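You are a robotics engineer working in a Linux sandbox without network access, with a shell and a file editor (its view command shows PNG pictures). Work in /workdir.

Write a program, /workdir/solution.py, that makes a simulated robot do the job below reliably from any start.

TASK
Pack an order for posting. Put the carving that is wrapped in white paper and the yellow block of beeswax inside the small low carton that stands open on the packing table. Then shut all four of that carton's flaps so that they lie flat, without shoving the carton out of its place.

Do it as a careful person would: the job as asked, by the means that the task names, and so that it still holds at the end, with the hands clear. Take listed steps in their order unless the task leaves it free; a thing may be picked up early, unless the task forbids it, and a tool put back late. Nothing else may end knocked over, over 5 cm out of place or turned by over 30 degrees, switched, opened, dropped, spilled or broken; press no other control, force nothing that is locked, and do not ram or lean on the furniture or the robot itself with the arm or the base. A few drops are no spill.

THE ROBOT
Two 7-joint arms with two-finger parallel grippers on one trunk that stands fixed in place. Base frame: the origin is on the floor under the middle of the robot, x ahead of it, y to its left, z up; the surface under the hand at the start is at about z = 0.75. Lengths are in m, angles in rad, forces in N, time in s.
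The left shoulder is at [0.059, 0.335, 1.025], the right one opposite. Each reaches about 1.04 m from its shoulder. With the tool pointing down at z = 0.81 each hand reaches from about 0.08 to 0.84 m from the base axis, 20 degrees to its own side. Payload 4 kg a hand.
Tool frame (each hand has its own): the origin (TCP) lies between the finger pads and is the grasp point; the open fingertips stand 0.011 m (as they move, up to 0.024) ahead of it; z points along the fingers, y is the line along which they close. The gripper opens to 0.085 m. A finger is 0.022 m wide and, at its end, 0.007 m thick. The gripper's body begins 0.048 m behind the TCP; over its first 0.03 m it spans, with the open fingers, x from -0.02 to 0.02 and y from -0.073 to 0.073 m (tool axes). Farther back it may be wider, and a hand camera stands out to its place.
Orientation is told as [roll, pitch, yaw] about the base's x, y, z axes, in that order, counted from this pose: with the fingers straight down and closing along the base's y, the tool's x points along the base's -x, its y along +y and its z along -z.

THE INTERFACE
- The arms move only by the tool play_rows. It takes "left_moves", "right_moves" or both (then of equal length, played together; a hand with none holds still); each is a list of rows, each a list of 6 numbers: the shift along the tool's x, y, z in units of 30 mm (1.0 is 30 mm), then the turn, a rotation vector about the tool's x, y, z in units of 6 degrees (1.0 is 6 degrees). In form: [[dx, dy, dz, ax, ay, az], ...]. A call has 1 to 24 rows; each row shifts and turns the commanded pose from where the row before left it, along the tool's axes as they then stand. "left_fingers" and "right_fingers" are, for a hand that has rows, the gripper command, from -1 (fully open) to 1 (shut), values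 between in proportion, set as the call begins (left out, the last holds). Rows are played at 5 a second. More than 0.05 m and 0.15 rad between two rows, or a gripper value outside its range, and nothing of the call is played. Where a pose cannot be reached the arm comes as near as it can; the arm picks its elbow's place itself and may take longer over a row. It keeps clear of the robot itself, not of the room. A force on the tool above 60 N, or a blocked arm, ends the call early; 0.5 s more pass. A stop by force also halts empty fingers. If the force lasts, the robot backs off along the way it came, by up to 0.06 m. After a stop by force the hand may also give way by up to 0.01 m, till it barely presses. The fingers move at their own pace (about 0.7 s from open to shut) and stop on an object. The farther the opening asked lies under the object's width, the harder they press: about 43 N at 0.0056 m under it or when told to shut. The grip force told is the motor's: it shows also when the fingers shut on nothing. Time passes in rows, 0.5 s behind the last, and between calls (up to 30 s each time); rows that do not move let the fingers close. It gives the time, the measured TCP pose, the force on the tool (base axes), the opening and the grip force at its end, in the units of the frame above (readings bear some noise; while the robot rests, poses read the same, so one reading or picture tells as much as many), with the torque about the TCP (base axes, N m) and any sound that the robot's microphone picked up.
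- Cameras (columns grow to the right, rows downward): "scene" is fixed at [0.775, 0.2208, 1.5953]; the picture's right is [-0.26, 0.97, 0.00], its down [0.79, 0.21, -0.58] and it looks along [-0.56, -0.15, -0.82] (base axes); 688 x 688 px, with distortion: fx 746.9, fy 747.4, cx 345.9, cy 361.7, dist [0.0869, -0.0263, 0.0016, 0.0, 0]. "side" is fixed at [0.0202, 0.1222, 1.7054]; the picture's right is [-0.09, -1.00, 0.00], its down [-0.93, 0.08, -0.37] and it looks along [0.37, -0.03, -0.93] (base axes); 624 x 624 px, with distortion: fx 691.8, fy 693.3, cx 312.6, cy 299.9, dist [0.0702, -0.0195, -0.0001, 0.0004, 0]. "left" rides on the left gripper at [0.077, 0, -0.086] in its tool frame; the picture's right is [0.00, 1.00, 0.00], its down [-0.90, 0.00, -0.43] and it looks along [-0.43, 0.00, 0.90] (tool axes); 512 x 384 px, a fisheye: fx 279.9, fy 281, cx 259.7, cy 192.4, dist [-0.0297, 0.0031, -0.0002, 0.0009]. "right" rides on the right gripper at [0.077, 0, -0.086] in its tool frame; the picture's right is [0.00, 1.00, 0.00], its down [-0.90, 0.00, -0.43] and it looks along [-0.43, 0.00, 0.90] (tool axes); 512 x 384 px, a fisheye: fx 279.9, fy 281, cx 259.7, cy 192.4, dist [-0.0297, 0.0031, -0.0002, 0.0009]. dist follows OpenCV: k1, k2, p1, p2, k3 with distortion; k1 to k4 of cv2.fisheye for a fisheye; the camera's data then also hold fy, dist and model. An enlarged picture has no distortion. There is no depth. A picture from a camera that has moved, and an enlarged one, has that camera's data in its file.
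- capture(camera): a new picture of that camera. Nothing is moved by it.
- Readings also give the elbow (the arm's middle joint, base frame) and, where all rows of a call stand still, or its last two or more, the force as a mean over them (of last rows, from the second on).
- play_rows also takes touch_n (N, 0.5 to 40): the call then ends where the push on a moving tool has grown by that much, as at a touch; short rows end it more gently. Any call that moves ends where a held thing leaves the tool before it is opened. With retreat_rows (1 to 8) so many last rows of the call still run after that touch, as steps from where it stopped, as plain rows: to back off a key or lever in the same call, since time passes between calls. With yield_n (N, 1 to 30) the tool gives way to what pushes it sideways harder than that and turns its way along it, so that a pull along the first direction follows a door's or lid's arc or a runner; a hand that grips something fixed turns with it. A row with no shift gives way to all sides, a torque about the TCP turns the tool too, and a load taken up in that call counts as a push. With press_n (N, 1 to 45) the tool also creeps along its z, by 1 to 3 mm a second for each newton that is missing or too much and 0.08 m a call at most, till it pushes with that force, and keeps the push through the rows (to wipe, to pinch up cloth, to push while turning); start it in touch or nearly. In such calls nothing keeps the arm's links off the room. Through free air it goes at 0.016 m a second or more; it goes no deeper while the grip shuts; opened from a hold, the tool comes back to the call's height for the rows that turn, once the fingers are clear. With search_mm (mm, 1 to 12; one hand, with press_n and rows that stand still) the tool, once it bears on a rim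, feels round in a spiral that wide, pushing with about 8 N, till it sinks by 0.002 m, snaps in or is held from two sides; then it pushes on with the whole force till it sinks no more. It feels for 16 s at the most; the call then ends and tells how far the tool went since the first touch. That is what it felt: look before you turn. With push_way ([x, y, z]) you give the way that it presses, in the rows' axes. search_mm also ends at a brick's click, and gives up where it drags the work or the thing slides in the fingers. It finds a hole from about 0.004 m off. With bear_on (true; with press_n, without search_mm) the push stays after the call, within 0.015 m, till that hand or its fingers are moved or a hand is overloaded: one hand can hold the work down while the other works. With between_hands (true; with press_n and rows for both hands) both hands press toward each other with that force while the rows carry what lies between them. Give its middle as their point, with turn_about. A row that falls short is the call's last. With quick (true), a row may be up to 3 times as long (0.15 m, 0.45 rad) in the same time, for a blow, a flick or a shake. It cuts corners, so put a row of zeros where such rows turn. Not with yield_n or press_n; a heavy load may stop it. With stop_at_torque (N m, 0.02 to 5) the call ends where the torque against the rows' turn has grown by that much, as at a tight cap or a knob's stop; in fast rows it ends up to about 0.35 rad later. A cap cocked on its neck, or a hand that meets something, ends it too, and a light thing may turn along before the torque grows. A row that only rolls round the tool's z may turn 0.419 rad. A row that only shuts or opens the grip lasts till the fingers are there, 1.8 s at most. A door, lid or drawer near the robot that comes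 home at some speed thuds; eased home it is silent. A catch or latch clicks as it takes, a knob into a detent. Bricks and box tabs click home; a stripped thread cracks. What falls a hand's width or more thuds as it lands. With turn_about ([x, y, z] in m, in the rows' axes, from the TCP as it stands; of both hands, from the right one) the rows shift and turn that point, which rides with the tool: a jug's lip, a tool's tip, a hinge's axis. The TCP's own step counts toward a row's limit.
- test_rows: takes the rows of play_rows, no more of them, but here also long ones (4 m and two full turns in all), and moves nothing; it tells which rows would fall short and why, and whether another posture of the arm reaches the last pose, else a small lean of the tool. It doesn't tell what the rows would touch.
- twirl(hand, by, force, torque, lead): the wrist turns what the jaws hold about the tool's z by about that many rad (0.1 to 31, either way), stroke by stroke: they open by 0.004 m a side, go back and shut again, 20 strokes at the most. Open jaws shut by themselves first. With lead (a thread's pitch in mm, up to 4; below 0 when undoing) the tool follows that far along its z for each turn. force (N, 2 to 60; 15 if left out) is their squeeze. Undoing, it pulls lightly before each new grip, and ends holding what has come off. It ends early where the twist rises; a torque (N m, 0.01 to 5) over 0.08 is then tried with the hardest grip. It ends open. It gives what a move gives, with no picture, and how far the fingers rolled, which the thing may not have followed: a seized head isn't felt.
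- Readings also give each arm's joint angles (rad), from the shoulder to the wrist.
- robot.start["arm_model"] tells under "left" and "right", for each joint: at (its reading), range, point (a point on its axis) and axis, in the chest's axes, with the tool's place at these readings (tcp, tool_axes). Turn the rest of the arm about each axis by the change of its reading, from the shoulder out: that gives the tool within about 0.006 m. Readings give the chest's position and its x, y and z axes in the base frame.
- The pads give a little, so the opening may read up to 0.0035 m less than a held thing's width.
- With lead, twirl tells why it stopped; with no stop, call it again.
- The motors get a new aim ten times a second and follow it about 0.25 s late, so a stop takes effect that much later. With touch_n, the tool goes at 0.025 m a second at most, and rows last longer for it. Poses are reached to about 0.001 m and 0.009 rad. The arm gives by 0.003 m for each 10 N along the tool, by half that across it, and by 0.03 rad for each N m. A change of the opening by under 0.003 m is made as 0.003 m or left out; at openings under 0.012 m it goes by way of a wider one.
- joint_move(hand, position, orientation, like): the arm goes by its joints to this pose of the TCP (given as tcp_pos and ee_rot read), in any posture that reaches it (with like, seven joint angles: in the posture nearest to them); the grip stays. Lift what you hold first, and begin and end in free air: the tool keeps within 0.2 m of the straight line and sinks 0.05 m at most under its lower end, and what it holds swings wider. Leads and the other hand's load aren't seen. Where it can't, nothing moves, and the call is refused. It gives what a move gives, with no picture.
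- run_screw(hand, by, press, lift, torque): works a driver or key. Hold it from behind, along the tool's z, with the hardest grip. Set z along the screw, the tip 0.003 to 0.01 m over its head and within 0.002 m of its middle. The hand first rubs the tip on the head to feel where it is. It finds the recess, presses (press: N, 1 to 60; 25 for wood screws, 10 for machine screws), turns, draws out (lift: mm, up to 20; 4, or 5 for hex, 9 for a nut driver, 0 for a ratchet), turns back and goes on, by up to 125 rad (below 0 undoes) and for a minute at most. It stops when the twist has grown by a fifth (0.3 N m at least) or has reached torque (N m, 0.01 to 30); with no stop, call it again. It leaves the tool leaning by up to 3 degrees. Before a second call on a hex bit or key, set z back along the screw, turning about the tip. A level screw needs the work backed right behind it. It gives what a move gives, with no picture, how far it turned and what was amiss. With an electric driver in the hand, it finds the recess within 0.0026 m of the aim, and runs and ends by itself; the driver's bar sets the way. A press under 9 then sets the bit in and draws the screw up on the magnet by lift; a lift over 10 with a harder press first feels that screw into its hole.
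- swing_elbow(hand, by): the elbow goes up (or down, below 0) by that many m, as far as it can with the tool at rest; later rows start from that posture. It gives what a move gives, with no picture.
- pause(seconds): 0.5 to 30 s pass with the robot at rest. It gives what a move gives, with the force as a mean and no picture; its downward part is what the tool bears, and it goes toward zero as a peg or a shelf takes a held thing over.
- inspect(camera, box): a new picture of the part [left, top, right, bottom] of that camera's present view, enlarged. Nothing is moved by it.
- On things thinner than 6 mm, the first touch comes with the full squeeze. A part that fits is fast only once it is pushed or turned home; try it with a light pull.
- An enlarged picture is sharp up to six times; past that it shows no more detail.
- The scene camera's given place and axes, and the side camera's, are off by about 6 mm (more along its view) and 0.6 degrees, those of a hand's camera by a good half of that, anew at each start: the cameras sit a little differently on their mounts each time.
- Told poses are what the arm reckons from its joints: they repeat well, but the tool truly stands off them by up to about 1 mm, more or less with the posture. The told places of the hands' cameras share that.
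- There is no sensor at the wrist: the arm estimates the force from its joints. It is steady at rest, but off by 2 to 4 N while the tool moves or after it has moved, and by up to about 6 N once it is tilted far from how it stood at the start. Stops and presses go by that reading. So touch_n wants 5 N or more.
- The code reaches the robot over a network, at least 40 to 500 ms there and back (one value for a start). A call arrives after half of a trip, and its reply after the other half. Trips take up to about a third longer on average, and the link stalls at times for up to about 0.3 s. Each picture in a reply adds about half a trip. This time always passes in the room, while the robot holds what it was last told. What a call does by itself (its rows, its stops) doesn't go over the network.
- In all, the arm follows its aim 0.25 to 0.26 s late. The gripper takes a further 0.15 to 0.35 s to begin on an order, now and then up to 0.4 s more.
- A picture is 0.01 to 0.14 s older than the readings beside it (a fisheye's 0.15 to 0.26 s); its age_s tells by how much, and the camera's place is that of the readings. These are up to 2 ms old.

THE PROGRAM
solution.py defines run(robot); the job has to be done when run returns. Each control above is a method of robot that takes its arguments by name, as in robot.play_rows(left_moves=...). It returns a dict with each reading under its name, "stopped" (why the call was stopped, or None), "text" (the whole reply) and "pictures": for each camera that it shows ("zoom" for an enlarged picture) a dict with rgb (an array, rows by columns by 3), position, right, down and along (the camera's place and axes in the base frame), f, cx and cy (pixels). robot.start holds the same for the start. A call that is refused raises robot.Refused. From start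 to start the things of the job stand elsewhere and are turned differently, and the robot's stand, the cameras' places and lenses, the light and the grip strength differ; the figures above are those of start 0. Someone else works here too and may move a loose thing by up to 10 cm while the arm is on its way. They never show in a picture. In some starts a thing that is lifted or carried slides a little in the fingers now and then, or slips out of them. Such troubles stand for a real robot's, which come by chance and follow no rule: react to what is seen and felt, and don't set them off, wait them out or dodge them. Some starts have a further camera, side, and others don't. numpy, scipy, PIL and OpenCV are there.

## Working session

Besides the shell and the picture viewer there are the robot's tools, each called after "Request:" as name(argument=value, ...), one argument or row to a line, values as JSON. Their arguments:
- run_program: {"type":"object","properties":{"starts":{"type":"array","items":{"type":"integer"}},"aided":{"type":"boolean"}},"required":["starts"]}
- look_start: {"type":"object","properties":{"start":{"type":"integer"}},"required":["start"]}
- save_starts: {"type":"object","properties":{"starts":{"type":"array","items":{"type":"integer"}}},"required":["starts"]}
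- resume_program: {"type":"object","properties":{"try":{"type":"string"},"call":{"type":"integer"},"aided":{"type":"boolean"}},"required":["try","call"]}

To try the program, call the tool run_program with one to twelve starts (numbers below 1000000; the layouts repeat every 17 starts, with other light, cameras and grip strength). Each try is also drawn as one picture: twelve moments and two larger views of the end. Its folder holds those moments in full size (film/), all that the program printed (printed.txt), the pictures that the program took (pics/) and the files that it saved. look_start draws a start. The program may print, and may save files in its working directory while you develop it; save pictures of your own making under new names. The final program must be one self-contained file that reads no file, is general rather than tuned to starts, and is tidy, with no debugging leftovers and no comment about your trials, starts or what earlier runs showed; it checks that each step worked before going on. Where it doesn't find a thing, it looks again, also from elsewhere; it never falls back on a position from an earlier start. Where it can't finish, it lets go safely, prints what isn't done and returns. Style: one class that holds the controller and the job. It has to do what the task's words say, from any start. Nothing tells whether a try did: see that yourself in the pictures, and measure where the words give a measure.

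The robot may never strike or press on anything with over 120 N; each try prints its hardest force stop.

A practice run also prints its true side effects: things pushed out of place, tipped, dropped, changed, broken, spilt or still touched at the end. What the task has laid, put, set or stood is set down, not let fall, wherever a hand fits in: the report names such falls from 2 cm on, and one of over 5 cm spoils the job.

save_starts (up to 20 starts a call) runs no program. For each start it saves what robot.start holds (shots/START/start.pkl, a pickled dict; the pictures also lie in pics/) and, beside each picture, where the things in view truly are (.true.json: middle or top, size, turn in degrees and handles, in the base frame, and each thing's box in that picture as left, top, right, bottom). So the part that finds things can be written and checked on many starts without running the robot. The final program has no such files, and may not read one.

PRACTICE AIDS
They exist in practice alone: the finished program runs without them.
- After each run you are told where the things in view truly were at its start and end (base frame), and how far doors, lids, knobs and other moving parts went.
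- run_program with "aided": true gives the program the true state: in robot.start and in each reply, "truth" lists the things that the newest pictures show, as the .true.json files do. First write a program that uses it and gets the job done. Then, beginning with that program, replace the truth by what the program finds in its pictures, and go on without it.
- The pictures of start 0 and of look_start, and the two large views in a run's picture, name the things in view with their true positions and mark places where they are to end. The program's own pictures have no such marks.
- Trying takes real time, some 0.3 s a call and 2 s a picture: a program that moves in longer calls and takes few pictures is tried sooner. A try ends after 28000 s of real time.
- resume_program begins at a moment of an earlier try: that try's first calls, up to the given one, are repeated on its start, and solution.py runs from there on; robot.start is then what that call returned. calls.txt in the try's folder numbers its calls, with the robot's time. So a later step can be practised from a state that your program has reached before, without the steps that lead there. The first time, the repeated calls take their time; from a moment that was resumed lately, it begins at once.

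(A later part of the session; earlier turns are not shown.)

Request:
run_program(
  starts=[220,221,222,223,224,225],
  aided=false,
)

```text
start 220: the program ran to its end; ended at 219 s after 101 calls; force stops 0; side effects: none; picture: runs/028_start220/film.png
truly, at the start (base frame, m): carving wrapped in paper middle [0.365, -0.29, 0.766], turned 128.0 degrees; flat table carton top [0.4, 0.033, 0.753], turned 22.0 degrees; beeswax block middle [0.36, 0.253, 0.762], turned 173.0 degrees; flat table carton first short flap middle [0.304, -0.005, 0.841], turned to 110.0 degrees (shut 0.0, open 110.0); flat table carton second short flap middle [0.496, 0.071, 0.841], turned to 110.0 degrees (shut 0.0, open 110.0); flat table carton front long flap middle [0.421, -0.021, 0.846], turned to 110.0 degrees (shut 0.0, open 110.0); flat table carton back long flap middle [0.379, 0.087, 0.846], turned to 110.0 degrees (shut 0.0, open 110.0); tall table carton first short flap middle [0.62, 0.237, 0.894], turned to -0.0 degrees (shut 0.0, open 110.0); tall table carton back long flap middle [0.613, 0.292, 0.899], turned to -0.0 degrees (shut 0.0, open 110.0); tall table carton front long flap middle [0.669, 0.261, 0.899], turned to -0.0 degrees (shut 0.0, open 110.0); tall table carton second short flap middle [0.662, 0.316, 0.894], turned to -0.0 degrees (shut 0.0, open 110.0); flat table carton middle [0.4, 0.033, 0.783], turned 22.0 degrees; tall table carton middle [0.641, 0.276, 0.821], turned 62.0 degrees; dark red pen middle [0.627, 0.063, 0.757], turned 78.0 degrees
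truly, at the end (base frame, m): carving wrapped in paper middle [0.425, 0.042, 0.77], turned -158.0 degrees; flat table carton top [0.4, 0.034, 0.753], turned 22.0 degrees; beeswax block middle [0.339, 0.009, 0.766], turned 112.0 degrees; flat table carton first short flap middle [0.334, 0.007, 0.818], turned to -0.0 degrees (shut 0.0, open 110.0); flat table carton second short flap middle [0.466, 0.06, 0.818], turned to -0.0 degrees (shut 0.0, open 110.0); flat table carton front long flap middle [0.41, 0.009, 0.823], turned to -0.0 degrees (shut 0.0, open 110.0); flat table carton back long flap middle [0.391, 0.058, 0.823], turned to -0.0 degrees (shut 0.0, open 110.0); tall table carton back long flap middle [0.613, 0.292, 0.899], turned to -0.0 degrees (shut 0.0, open 110.0); tall table carton second short flap middle [0.662, 0.316, 0.894], turned to -0.0 degrees (shut 0.0, open 110.0); tall table carton first short flap middle [0.62, 0.237, 0.894], turned to -0.0 degrees (shut 0.0, open 110.0); tall table carton front long flap middle [0.669, 0.261, 0.899], turned to -0.0 degrees (shut 0.0, open 110.0); pale pink wrapping sheet middle [0.682, -0.48, 0.755], its own corners [[0.803, -0.549, 0.751], [0.793, -0.392, 0.763], [0.563, -0.411, 0.758], [0.573, -0.565, 0.756]], 100% lying open; pale pink wrapping sheet middle [0.704, -0.51, 0.764], its own corners [[0.769, -0.635, 0.764], [0.795, -0.406, 0.776], [0.638, -0.388, 0.781], [0.613, -0.615, 0.75]], 100% lying open
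truly, parts that move: flat table carton first short flap turns from 0 (shut) to 110 (open) degrees: 110 at the start, -0 to 110.1 on the way, -0 at the end; flat table carton second short flap turns from 0 (shut) to 110 (open) degrees: 110 at the start, -0 to 110 on the way, -0 at the end; flat table carton front long flap turns from 0 (shut) to 110 (open) degrees: 110 at the start, -0 to 154.2 on the way, -0 at the end; flat table carton back long flap turns from 0 (shut) to 110 (open) degrees: 110 at the start, -0 to 145.8 on the way, -0 at the end; tall table carton first short flap turns from 0 (shut) to 110 (open) degrees: -0 at the start, -0 to -0 on the way, -0 at the end; tall table carton back long flap turns from 0 (shut) to 110 (open) degrees: -0 at the start, -0 to -0 on the way, -0 at the end; tall table carton front long flap turns from 0 (shut) to 110 (open) degrees: -0 at the start, -0 to -0 on the way, -0 at the end; tall table carton second short flap turns from 0 (shut) to 110 (open) degrees: -0 at the start, -0 to -0 on the way, -0 at the end
The parcel slipped out of the fingers and fell.
The beeswax and the carving are in the carton, and its four flaps are shut.

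start 221: the program ran to its end; ended at 225 s after 93 calls; force stops 0; side effects: none; picture: runs/028_start221/film.png
truly, at the start (base frame, m): carving wrapped in paper middle [0.299, -0.065, 0.766], turned 88.0 degrees; flat table carton top [0.425, 0.07, 0.753], turned -3.0 degrees; beeswax block middle [0.438, 0.402, 0.762], turned 38.0 degrees; flat table carton first short flap middle [0.322, 0.075, 0.841], turned to 110.0 degrees (shut 0.0, open 110.0); flat table carton second short flap middle [0.528, 0.065, 0.841], turned to 110.0 degrees (shut 0.0, open 110.0); flat table carton front long flap middle [0.422, 0.012, 0.846], turned to 110.0 degrees (shut 0.0, open 110.0); flat table carton back long flap middle [0.428, 0.128, 0.846], turned to 110.0 degrees (shut 0.0, open 110.0); tall table carton back long flap middle [0.613, 0.341, 0.899], turned to -0.0 degrees (shut 0.0, open 110.0); tall table carton first short flap middle [0.62, 0.287, 0.894], turned to -0.0 degrees (shut 0.0, open 110.0); tall table carton second short flap middle [0.662, 0.365, 0.894], turned to -0.0 degrees (shut 0.0, open 110.0); tall table carton front long flap middle [0.669, 0.311, 0.899], turned to -0.0 degrees (shut 0.0, open 110.0); tall table carton middle [0.641, 0.326, 0.821], turned 61.0 degrees; flat table carton middle [0.425, 0.07, 0.783], turned -3.0 degrees; dark red pen middle [0.627, 0.113, 0.757], turned 78.0 degrees; white wrapping sheet middle [0.747, -0.069, 0.751], its own corners [[0.817, -0.309, 0.751], [0.936, 0.094, 0.751], [0.677, 0.171, 0.752], [0.558, -0.232, 0.75]], 100% lying open; white wrapping sheet middle [0.756, -0.078, 0.751], its own corners [[0.836, -0.314, 0.751], [0.938, 0.093, 0.751], [0.676, 0.158, 0.751], [0.574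, -0.249, 0.75]], 100% lying open
truly, at the end (base frame, m): carving wrapped in paper middle [0.449, 0.071, 0.77], turned 178.0 degrees; flat table carton top [0.425, 0.071, 0.753], turned -2.0 degrees; beeswax block middle [0.359, 0.073, 0.766], turned -92.0 degrees; flat table carton first short flap middle [0.354, 0.074, 0.818], turned to -0.0 degrees (shut 0.0, open 110.0); flat table carton second short flap middle [0.496, 0.068, 0.818], turned to -0.0 degrees (shut 0.0, open 110.0); flat table carton front long flap middle [0.424, 0.045, 0.823], turned to -0.0 degrees (shut 0.0, open 110.0); flat table carton back long flap middle [0.426, 0.097, 0.823], turned to -0.0 degrees (shut 0.0, open 110.0); tall table carton back long flap middle [0.613, 0.341, 0.899], turned to -0.0 degrees (shut 0.0, open 110.0); tall table carton second short flap middle [0.662, 0.365, 0.894], turned to -0.0 degrees (shut 0.0, open 110.0); tall table carton first short flap middle [0.62, 0.287, 0.894], turned to -0.0 degrees (shut 0.0, open 110.0); tall table carton front long flap middle [0.669, 0.311, 0.899], turned to -0.0 degrees (shut 0.0, open 110.0); tall table carton middle [0.641, 0.326, 0.821], turned 61.0 degrees; pale pink wrapping sheet middle [0.704, -0.461, 0.764], its own corners [[0.769, -0.585, 0.764], [0.795, -0.357, 0.776], [0.638, -0.338, 0.781], [0.613, -0.565, 0.75]], 100% lying open
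truly, parts that move: flat table carton first short flap turns from 0 (shut) to 110 (open) degrees: 110 at the start, -0 to 110 on the way, -0 at the end; flat table carton second short flap turns from 0 (shut) to 110 (open) degrees: 110 at the start, -0 to 110 on the way, -0 at the end; flat table carton front long flap turns from 0 (shut) to 110 (open) degrees: 110 at the start, -0 to 155.2 on the way, -0 at the end; flat table carton back long flap turns from 0 (shut) to 110 (open) degrees: 110 at the start, -0 to 156 on the way, -0 at the end; tall table carton back long flap turns from 0 (shut) to 110 (open) degrees: -0 at the start, -0 to -0 on the way, -0 at the end; tall table carton first short flap turns from 0 (shut) to 110 (open) degrees: -0 at the start, -0 to -0 on the way, -0 at the end; tall table carton second short flap turns from 0 (shut) to 110 (open) degrees: -0 at the start, -0 to -0 on the way, -0 at the end; tall table carton front long flap turns from 0 (shut) to 110 (open) degrees: -0 at the start, -0 to -0 on the way, -0 at the end
The beeswax and the carving are in the carton, and its four flaps are shut.

start 222: the program ran to its end; ended at 215 s after 86 calls; force stops 0; side effects: none; picture: runs/028_start222/film.png
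truly, at the start (base frame, m): carving wrapped in paper middle [0.57, -0.169, 0.766], turned 82.0 degrees; flat table carton top [0.427, 0.085, 0.753], turned -13.0 degrees; beeswax block middle [0.434, 0.475, 0.762], turned -44.0 degrees; flat table carton first short flap middle [0.326, 0.108, 0.841], turned to 110.0 degrees (shut 0.0, open 110.0); flat table carton second short flap middle [0.528, 0.062, 0.841], turned to 110.0 degrees (shut 0.0, open 110.0); flat table carton front long flap middle [0.414, 0.028, 0.846], turned to 110.0 degrees (shut 0.0, open 110.0); flat table carton back long flap middle [0.44, 0.142, 0.846], turned to 110.0 degrees (shut 0.0, open 110.0); flat table carton middle [0.427, 0.085, 0.783], turned -13.0 degrees; tall table carton first short flap middle [0.67, 0.337, 0.894], turned to -0.0 degrees (shut 0.0, open 110.0); tall table carton back long flap middle [0.663, 0.391, 0.899], turned to -0.0 degrees (shut 0.0, open 110.0); tall table carton front long flap middle [0.719, 0.361, 0.899], turned to -0.0 degrees (shut 0.0, open 110.0); tall table carton second short flap middle [0.712, 0.415, 0.894], turned to -0.0 degrees (shut 0.0, open 110.0)
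truly, at the end (base frame, m): carving wrapped in paper middle [0.451, 0.081, 0.77], turned -13.0 degrees; flat table carton top [0.427, 0.085, 0.753], turned -13.0 degrees; beeswax block middle [0.362, 0.101, 0.766], turned -103.0 degrees; flat table carton first short flap middle [0.358, 0.101, 0.818], turned to -0.0 degrees (shut 0.0, open 110.0); flat table carton second short flap middle [0.496, 0.069, 0.818], turned to -0.0 degrees (shut 0.0, open 110.0); flat table carton front long flap middle [0.421, 0.06, 0.823], turned to -0.0 degrees (shut 0.0, open 110.0); flat table carton back long flap middle [0.433, 0.111, 0.823], turned to -0.0 degrees (shut 0.0, open 110.0); tall table carton back long flap middle [0.663, 0.391, 0.899], turned to -0.0 degrees (shut 0.0, open 110.0); tall table carton second short flap middle [0.712, 0.415, 0.894], turned to -0.0 degrees (shut 0.0, open 110.0); tall table carton first short flap middle [0.67, 0.337, 0.894], turned to -0.0 degrees (shut 0.0, open 110.0); tall table carton front long flap middle [0.719, 0.361, 0.899], turned to -0.0 degrees (shut 0.0, open 110.0); tall table carton middle [0.691, 0.376, 0.821], turned 61.0 degrees
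truly, parts that move: flat table carton first short flap turns from 0 (shut) to 110 (open) degrees: 110 at the start, -0 to 110 on the way, -0 at the end; flat table carton second short flap turns from 0 (shut) to 110 (open) degrees: 110 at the start, -0 to 110 on the way, -0 at the end; flat table carton front long flap turns from 0 (shut) to 110 (open) degrees: 110 at the start, -0 to 142.8 on the way, -0 at the end; flat table carton back long flap turns from 0 (shut) to 110 (open) degrees: 110 at the start, -0 to 151.5 on the way, -0 at the end; tall table carton first short flap turns from 0 (shut) to 110 (open) degrees: -0 at the start, -0 to -0 on the way, -0 at the end; tall table carton back long flap turns from 0 (shut) to 110 (open) degrees: -0 at the start, -0 to -0 on the way, -0 at the end; tall table carton front long flap turns from 0 (shut) to 110 (open) degrees: -0 at the start, -0 to -0 on the way, -0 at the end; tall table carton second short flap turns from 0 (shut) to 110 (open) degrees: -0 at the start, -0 to -0 on the way, -0 at the end
The beeswax and the carving are in the carton, and its four flaps are shut.

start 223: the program ran to its end; ended at 316 s after 133 calls; force stops 0; side effects: none; picture: runs/028_start223/film.png
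truly, at the start (base frame, m): carving wrapped in paper middle [0.521, -0.233, 0.766], turned -91.0 degrees; flat table carton top [0.37, -0.005, 0.753], turned -22.0 degrees; beeswax block middle [0.442, 0.383, 0.762], turned 148.0 degrees; flat table carton first short flap middle [0.274, 0.033, 0.841], turned to 110.0 degrees (shut 0.0, open 110.0); flat table carton second short flap middle [0.466, -0.043, 0.841], turned to 110.0 degrees (shut 0.0, open 110.0); flat table carton front long flap middle [0.349, -0.059, 0.846], turned to 110.0 degrees (shut 0.0, open 110.0); flat table carton back long flap middle [0.391, 0.049, 0.846], turned to 110.0 degrees (shut 0.0, open 110.0); tall table carton first short flap middle [0.62, 0.337, 0.894], turned to -0.0 degrees (shut 0.0, open 110.0); flat table carton middle [0.37, -0.005, 0.783], turned -22.0 degrees; tall table carton back long flap middle [0.613, 0.392, 0.899], turned to -0.0 degrees (shut 0.0, open 110.0); tall table carton front long flap middle [0.669, 0.361, 0.899], turned to -0.0 degrees (shut 0.0, open 110.0); tall table carton second short flap middle [0.662, 0.416, 0.894], turned to -0.0 degrees (shut 0.0, open 110.0); dark red pen middle [0.627, 0.163, 0.757], turned 78.0 degrees; tall table carton middle [0.641, 0.376, 0.821], turned 62.0 degrees; pale pink wrapping sheet middle [0.682, -0.38, 0.755], its own corners [[0.803, -0.449, 0.751], [0.793, -0.292, 0.763], [0.563, -0.311, 0.758], [0.573, -0.465, 0.756]], 100% lying open
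truly, at the end (base frame, m): carving wrapped in paper middle [0.394, -0.018, 0.77], turned 159.0 degrees; flat table carton top [0.369, -0.007, 0.753], turned -21.0 degrees; beeswax block middle [0.308, 0.015, 0.766], turned 69.0 degrees; flat table carton first short flap middle [0.303, 0.018, 0.818], turned to -0.0 degrees (shut 0.0, open 110.0); flat table carton second short flap middle [0.435, -0.033, 0.818], turned to -0.0 degrees (shut 0.0, open 110.0); flat table carton front long flap middle [0.36, -0.032, 0.823], turned to -0.0 degrees (shut 0.0, open 110.0); flat table carton back long flap middle [0.378, 0.017, 0.823], turned to -0.0 degrees (shut 0.0, open 110.0); tall table carton back long flap middle [0.613, 0.392, 0.899], turned to -0.0 degrees (shut 0.0, open 110.0); tall table carton first short flap middle [0.62, 0.337, 0.894], turned to -0.0 degrees (shut 0.0, open 110.0); tall table carton front long flap middle [0.669, 0.361, 0.899], turned to -0.0 degrees (shut 0.0, open 110.0); tall table carton middle [0.641, 0.376, 0.821], turned 62.0 degrees
truly, parts that move: flat table carton first short flap turns from 0 (shut) to 110 (open) degrees: 110 at the start, -0 to 110 on the way, -0 at the end; flat table carton second short flap turns from 0 (shut) to 110 (open) degrees: 110 at the start, -0 to 110.1 on the way, -0 at the end; flat table carton front long flap turns from 0 (shut) to 110 (open) degrees: 110 at the start, -0 to 151.7 on the way, -0 at the end; flat table carton back long flap turns from 0 (shut) to 110 (open) degrees: 110 at the start, -0 to 147.8 on the way, -0 at the end; tall table carton first short flap turns from 0 (shut) to 110 (open) degrees: -0 at the start, -0 to -0 on the way, -0 at the end; tall table carton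 back long flap turns from 0 (shut) to 110 (open) degrees: -0 at the start, -0 to -0 on the way, -0 at the end; tall table carton front long flap turns from 0 (shut) to 110 (open) degrees: -0 at the start, -0 to -0 on the way, -0 at the end; tall table carton second short flap turns from 0 (shut) to 110 (open) degrees: -0 at the start, -0 to -0 on the way, -0 at the end
The beeswax and the carving are in the carton, and its four flaps are shut.

start 224: the program ran to its end; ended at 193 s after 87 calls; force stops 0; side effects: none; picture: runs/028_start224/film.png
truly, at the start (base frame, m): carving wrapped in paper middle [0.366, -0.318, 0.766], turned 16.0 degrees; flat table carton top [0.407, -0.064, 0.753], turned -146.0 degrees; beeswax block middle [0.309, 0.285, 0.762], turned 106.0 degrees; flat table carton first short flap middle [0.492, -0.006, 0.841], turned to 110.0 degrees (shut 0.0, open 110.0); flat table carton second short flap middle [0.322, -0.122, 0.841], turned to 110.0 degrees (shut 0.0, open 110.0); flat table carton front long flap middle [0.374, -0.016, 0.846], turned to 110.0 degrees (shut 0.0, open 110.0); flat table carton back long flap middle [0.44, -0.112, 0.846], turned to 110.0 degrees (shut 0.0, open 110.0); tall table carton first short flap middle [0.67, 0.287, 0.894], turned to -0.0 degrees (shut 0.0, open 110.0); flat table carton middle [0.407, -0.064, 0.783], turned -146.0 degrees; tall table carton back long flap middle [0.663, 0.342, 0.899], turned to -0.0 degrees (shut 0.0, open 110.0); tall table carton front long flap middle [0.719, 0.311, 0.899], turned to -0.0 degrees (shut 0.0, open 110.0); dark red pen middle [0.677, 0.113, 0.757], turned 78.0 degrees; pale pink wrapping sheet middle [0.732,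 -0.43, 0.755], its own corners [[0.853, -0.498, 0.751], [0.843, -0.342, 0.763], [0.613, -0.361, 0.758], [0.623, -0.515, 0.756]], 100% lying open; tall table carton second short flap middle [0.712, 0.366, 0.894], turned to -0.0 degrees (shut 0.0, open 110.0); pale pink wrapping sheet middle [0.754, -0.46, 0.764], its own corners [[0.819, -0.585, 0.764], [0.845, -0.356, 0.776], [0.688, -0.338, 0.781], [0.663, -0.565, 0.75]], 100% lying open; tall table carton middle [0.691, 0.326, 0.821], turned 62.0 degrees
truly, at the end (base frame, m): carving wrapped in paper middle [0.427, -0.049, 0.77], turned 34.0 degrees; flat table carton top [0.407, -0.064, 0.753], turned -146.0 degrees; beeswax block middle [0.352, -0.101, 0.766], turned 125.0 degrees; flat table carton first short flap middle [0.466, -0.024, 0.818], turned to -0.0 degrees (shut 0.0, open 110.0); flat table carton second short flap middle [0.348, -0.104, 0.818], turned to -0.0 degrees (shut 0.0, open 110.0); flat table carton front long flap middle [0.392, -0.042, 0.823], turned to -0.0 degrees (shut 0.0, open 110.0); flat table carton back long flap middle [0.421, -0.085, 0.823], turned to -0.0 degrees (shut 0.0, open 110.0); tall table carton back long flap middle [0.663, 0.342, 0.899], turned to -0.0 degrees (shut 0.0, open 110.0); tall table carton second short flap middle [0.712, 0.366, 0.894], turned to -0.0 degrees (shut 0.0, open 110.0); tall table carton first short flap middle [0.67, 0.287, 0.894], turned to -0.0 degrees (shut 0.0, open 110.0); tall table carton front long flap middle [0.719, 0.311, 0.899], turned to -0.0 degrees (shut 0.0, open 110.0)
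truly, parts that move: flat table carton first short flap turns from 0 (shut) to 110 (open) degrees: 110 at the start, -0 to 110 on the way, -0 at the end; flat table carton second short flap turns from 0 (shut) to 110 (open) degrees: 110 at the start, -0 to 110.1 on the way, -0 at the end; flat table carton front long flap turns from 0 (shut) to 110 (open) degrees: 110 at the start, -0 to 155.8 on the way, -0 at the end; flat table carton back long flap turns from 0 (shut) to 110 (open) degrees: 110 at the start, -0 to 152.1 on the way, -0 at the end; tall table carton first short flap turns from 0 (shut) to 110 (open) degrees: -0 at the start, -0 to -0 on the way, -0 at the end; tall table carton back long flap turns from 0 (shut) to 110 (open) degrees: -0 at the start, -0 to -0 on the way, -0 at the end; tall table carton front long flap turns from 0 (shut) to 110 (open) degrees: -0 at the start, -0 to -0 on the way, -0 at the end; tall table carton second short flap turns from 0 (shut) to 110 (open) degrees: -0 at the start, -0 to -0 on the way, -0 at the end
The beeswax and the carving are in the carton, and its four flaps are shut.

start 225: the program ran to its end; ended at 200 s after 86 calls; force stops 0; side effects: none; picture: runs/028_start225/film.png
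truly, at the start (base frame, m): carving wrapped in paper middle [0.447, -0.455, 0.766], turned -9.0 degrees; flat table carton top [0.418, 0.026, 0.753], turned 8.0 degrees; beeswax block middle [0.498, 0.187, 0.762], turned 156.0 degrees; flat table carton first short flap middle [0.316, 0.013, 0.841], turned to 110.0 degrees (shut 0.0, open 110.0); flat table carton second short flap middle [0.52, 0.04, 0.841], turned to 110.0 degrees (shut 0.0, open 110.0); flat table carton front long flap middle [0.426, -0.032, 0.846], turned to 110.0 degrees (shut 0.0, open 110.0); flat table carton back long flap middle [0.41, 0.084, 0.846], turned to 110.0 degrees (shut 0.0, open 110.0); tall table carton first short flap middle [0.67, 0.237, 0.894], turned to -0.0 degrees (shut 0.0, open 110.0); tall table carton back long flap middle [0.663, 0.292, 0.899], turned to -0.0 degrees (shut 0.0, open 110.0); flat table carton middle [0.418, 0.026, 0.783], turned 8.0 degrees; tall table carton front long flap middle [0.719, 0.261, 0.899], turned to -0.0 degrees (shut 0.0, open 110.0); tall table carton second short flap middle [0.712, 0.316, 0.894], turned to -0.0 degrees (shut 0.0, open 110.0); tall table carton middle [0.691, 0.276, 0.821], turned 62.0 degrees; dark red pen middle [0.677, 0.063, 0.757], turned 78.0 degrees
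truly, at the end (base frame, m): carving wrapped in paper middle [0.443, 0.03, 0.77], turned 8.0 degrees; flat table carton top [0.418, 0.027, 0.753], turned 8.0 degrees; beeswax block middle [0.352, 0.02, 0.766], turned 99.0 degrees; flat table carton first short flap middle [0.348, 0.017, 0.818], turned to -0.0 degrees (shut 0.0, open 110.0); flat table carton second short flap middle [0.489, 0.037, 0.818], turned to -0.0 degrees (shut 0.0, open 110.0); flat table carton front long flap middle [0.422, 0.002, 0.823], turned to -0.0 degrees (shut 0.0, open 110.0); flat table carton back long flap middle [0.415, 0.053, 0.823], turned to -0.0 degrees (shut 0.0, open 110.0); tall table carton back long flap middle [0.663, 0.292, 0.899], turned to -0.0 degrees (shut 0.0, open 110.0); tall table carton second short flap middle [0.712, 0.316, 0.894], turned to -0.0 degrees (shut 0.0, open 110.0)
truly, parts that move: flat table carton first short flap turns from 0 (shut) to 110 (open) degrees: 110 at the start, -0 to 110.1 on the way, -0 at the end; flat table carton second short flap turns from 0 (shut) to 110 (open) degrees: 110 at the start, -0 to 110 on the way, -0 at the end; flat table carton front long flap turns from 0 (shut) to 110 (open) degrees: 110 at the start, -0 to 159.5 on the way, -0 at the end; flat table carton back long flap turns from 0 (shut) to 110 (open) degrees: 110 at the start, -0 to 156.2 on the way, -0 at the end; tall table carton first short flap turns from 0 (shut) to 110 (open) degrees: -0 at the start, -0 to -0 on the way, -0 at the end; tall table carton back long flap turns from 0 (shut) to 110 (open) degrees: -0 at the start, -0 to -0 on the way, -0 at the end; tall table carton front long flap turns from 0 (shut) to 110 (open) degrees: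 -0 at the start, -0 to -0 on the way, -0 at the end; tall table carton second short flap turns from 0 (shut) to 110 (open) degrees: -0 at the start, -0 to -0 on the way, -0 at the end
The beeswax and the carving are in the carton, and its four flaps are shut.
```

```bash
cd /workdir; ls runs/028_start223/pics | grep png | tr '\n' ' '; python3 - <<'E'
import cv2,numpy as np,glob
fs=sorted(glob.glob('runs/028_start223/pics/*.png'))[4:]
fs=[f for f in fs][6:26]
ims=[]
for f in fs:
    im=cv2.resize(((cv2.imread(f)/255.)**0.7*255).astype(np.uint8),(288,216),interpolation=cv2.INTER_AREA); cv2.putText(im,f.split('/')[-1][:-4],(3,14),0,0.5,(0,0,255),1); ims.append(im)
while len(ims)%5: ims.append(ims[0]*0)
cv2.imwrite('dev/t.png',np.vstack([np.hstack(ims[k:k+5]) for k in range(0,len(ims),5)]))
E
```

```text
000_left.png 000_right.png 000_scene.png 000_side.png 005_left.png 006_right.png 009_right.png 012_right.png 016_left.png 019_left.png 021_left.png 027_left.png 033_left.png 050_left.png 052_left.png 058_left.png 064_left.png 079_left.png 082_left.png 087_left.png 093_left.png 100_left.png 110_left.png 114_right.png 116_right.png 121_right.png 127_right.png 134_right.png 137_right.png 151_right.png 165_right.png 
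```

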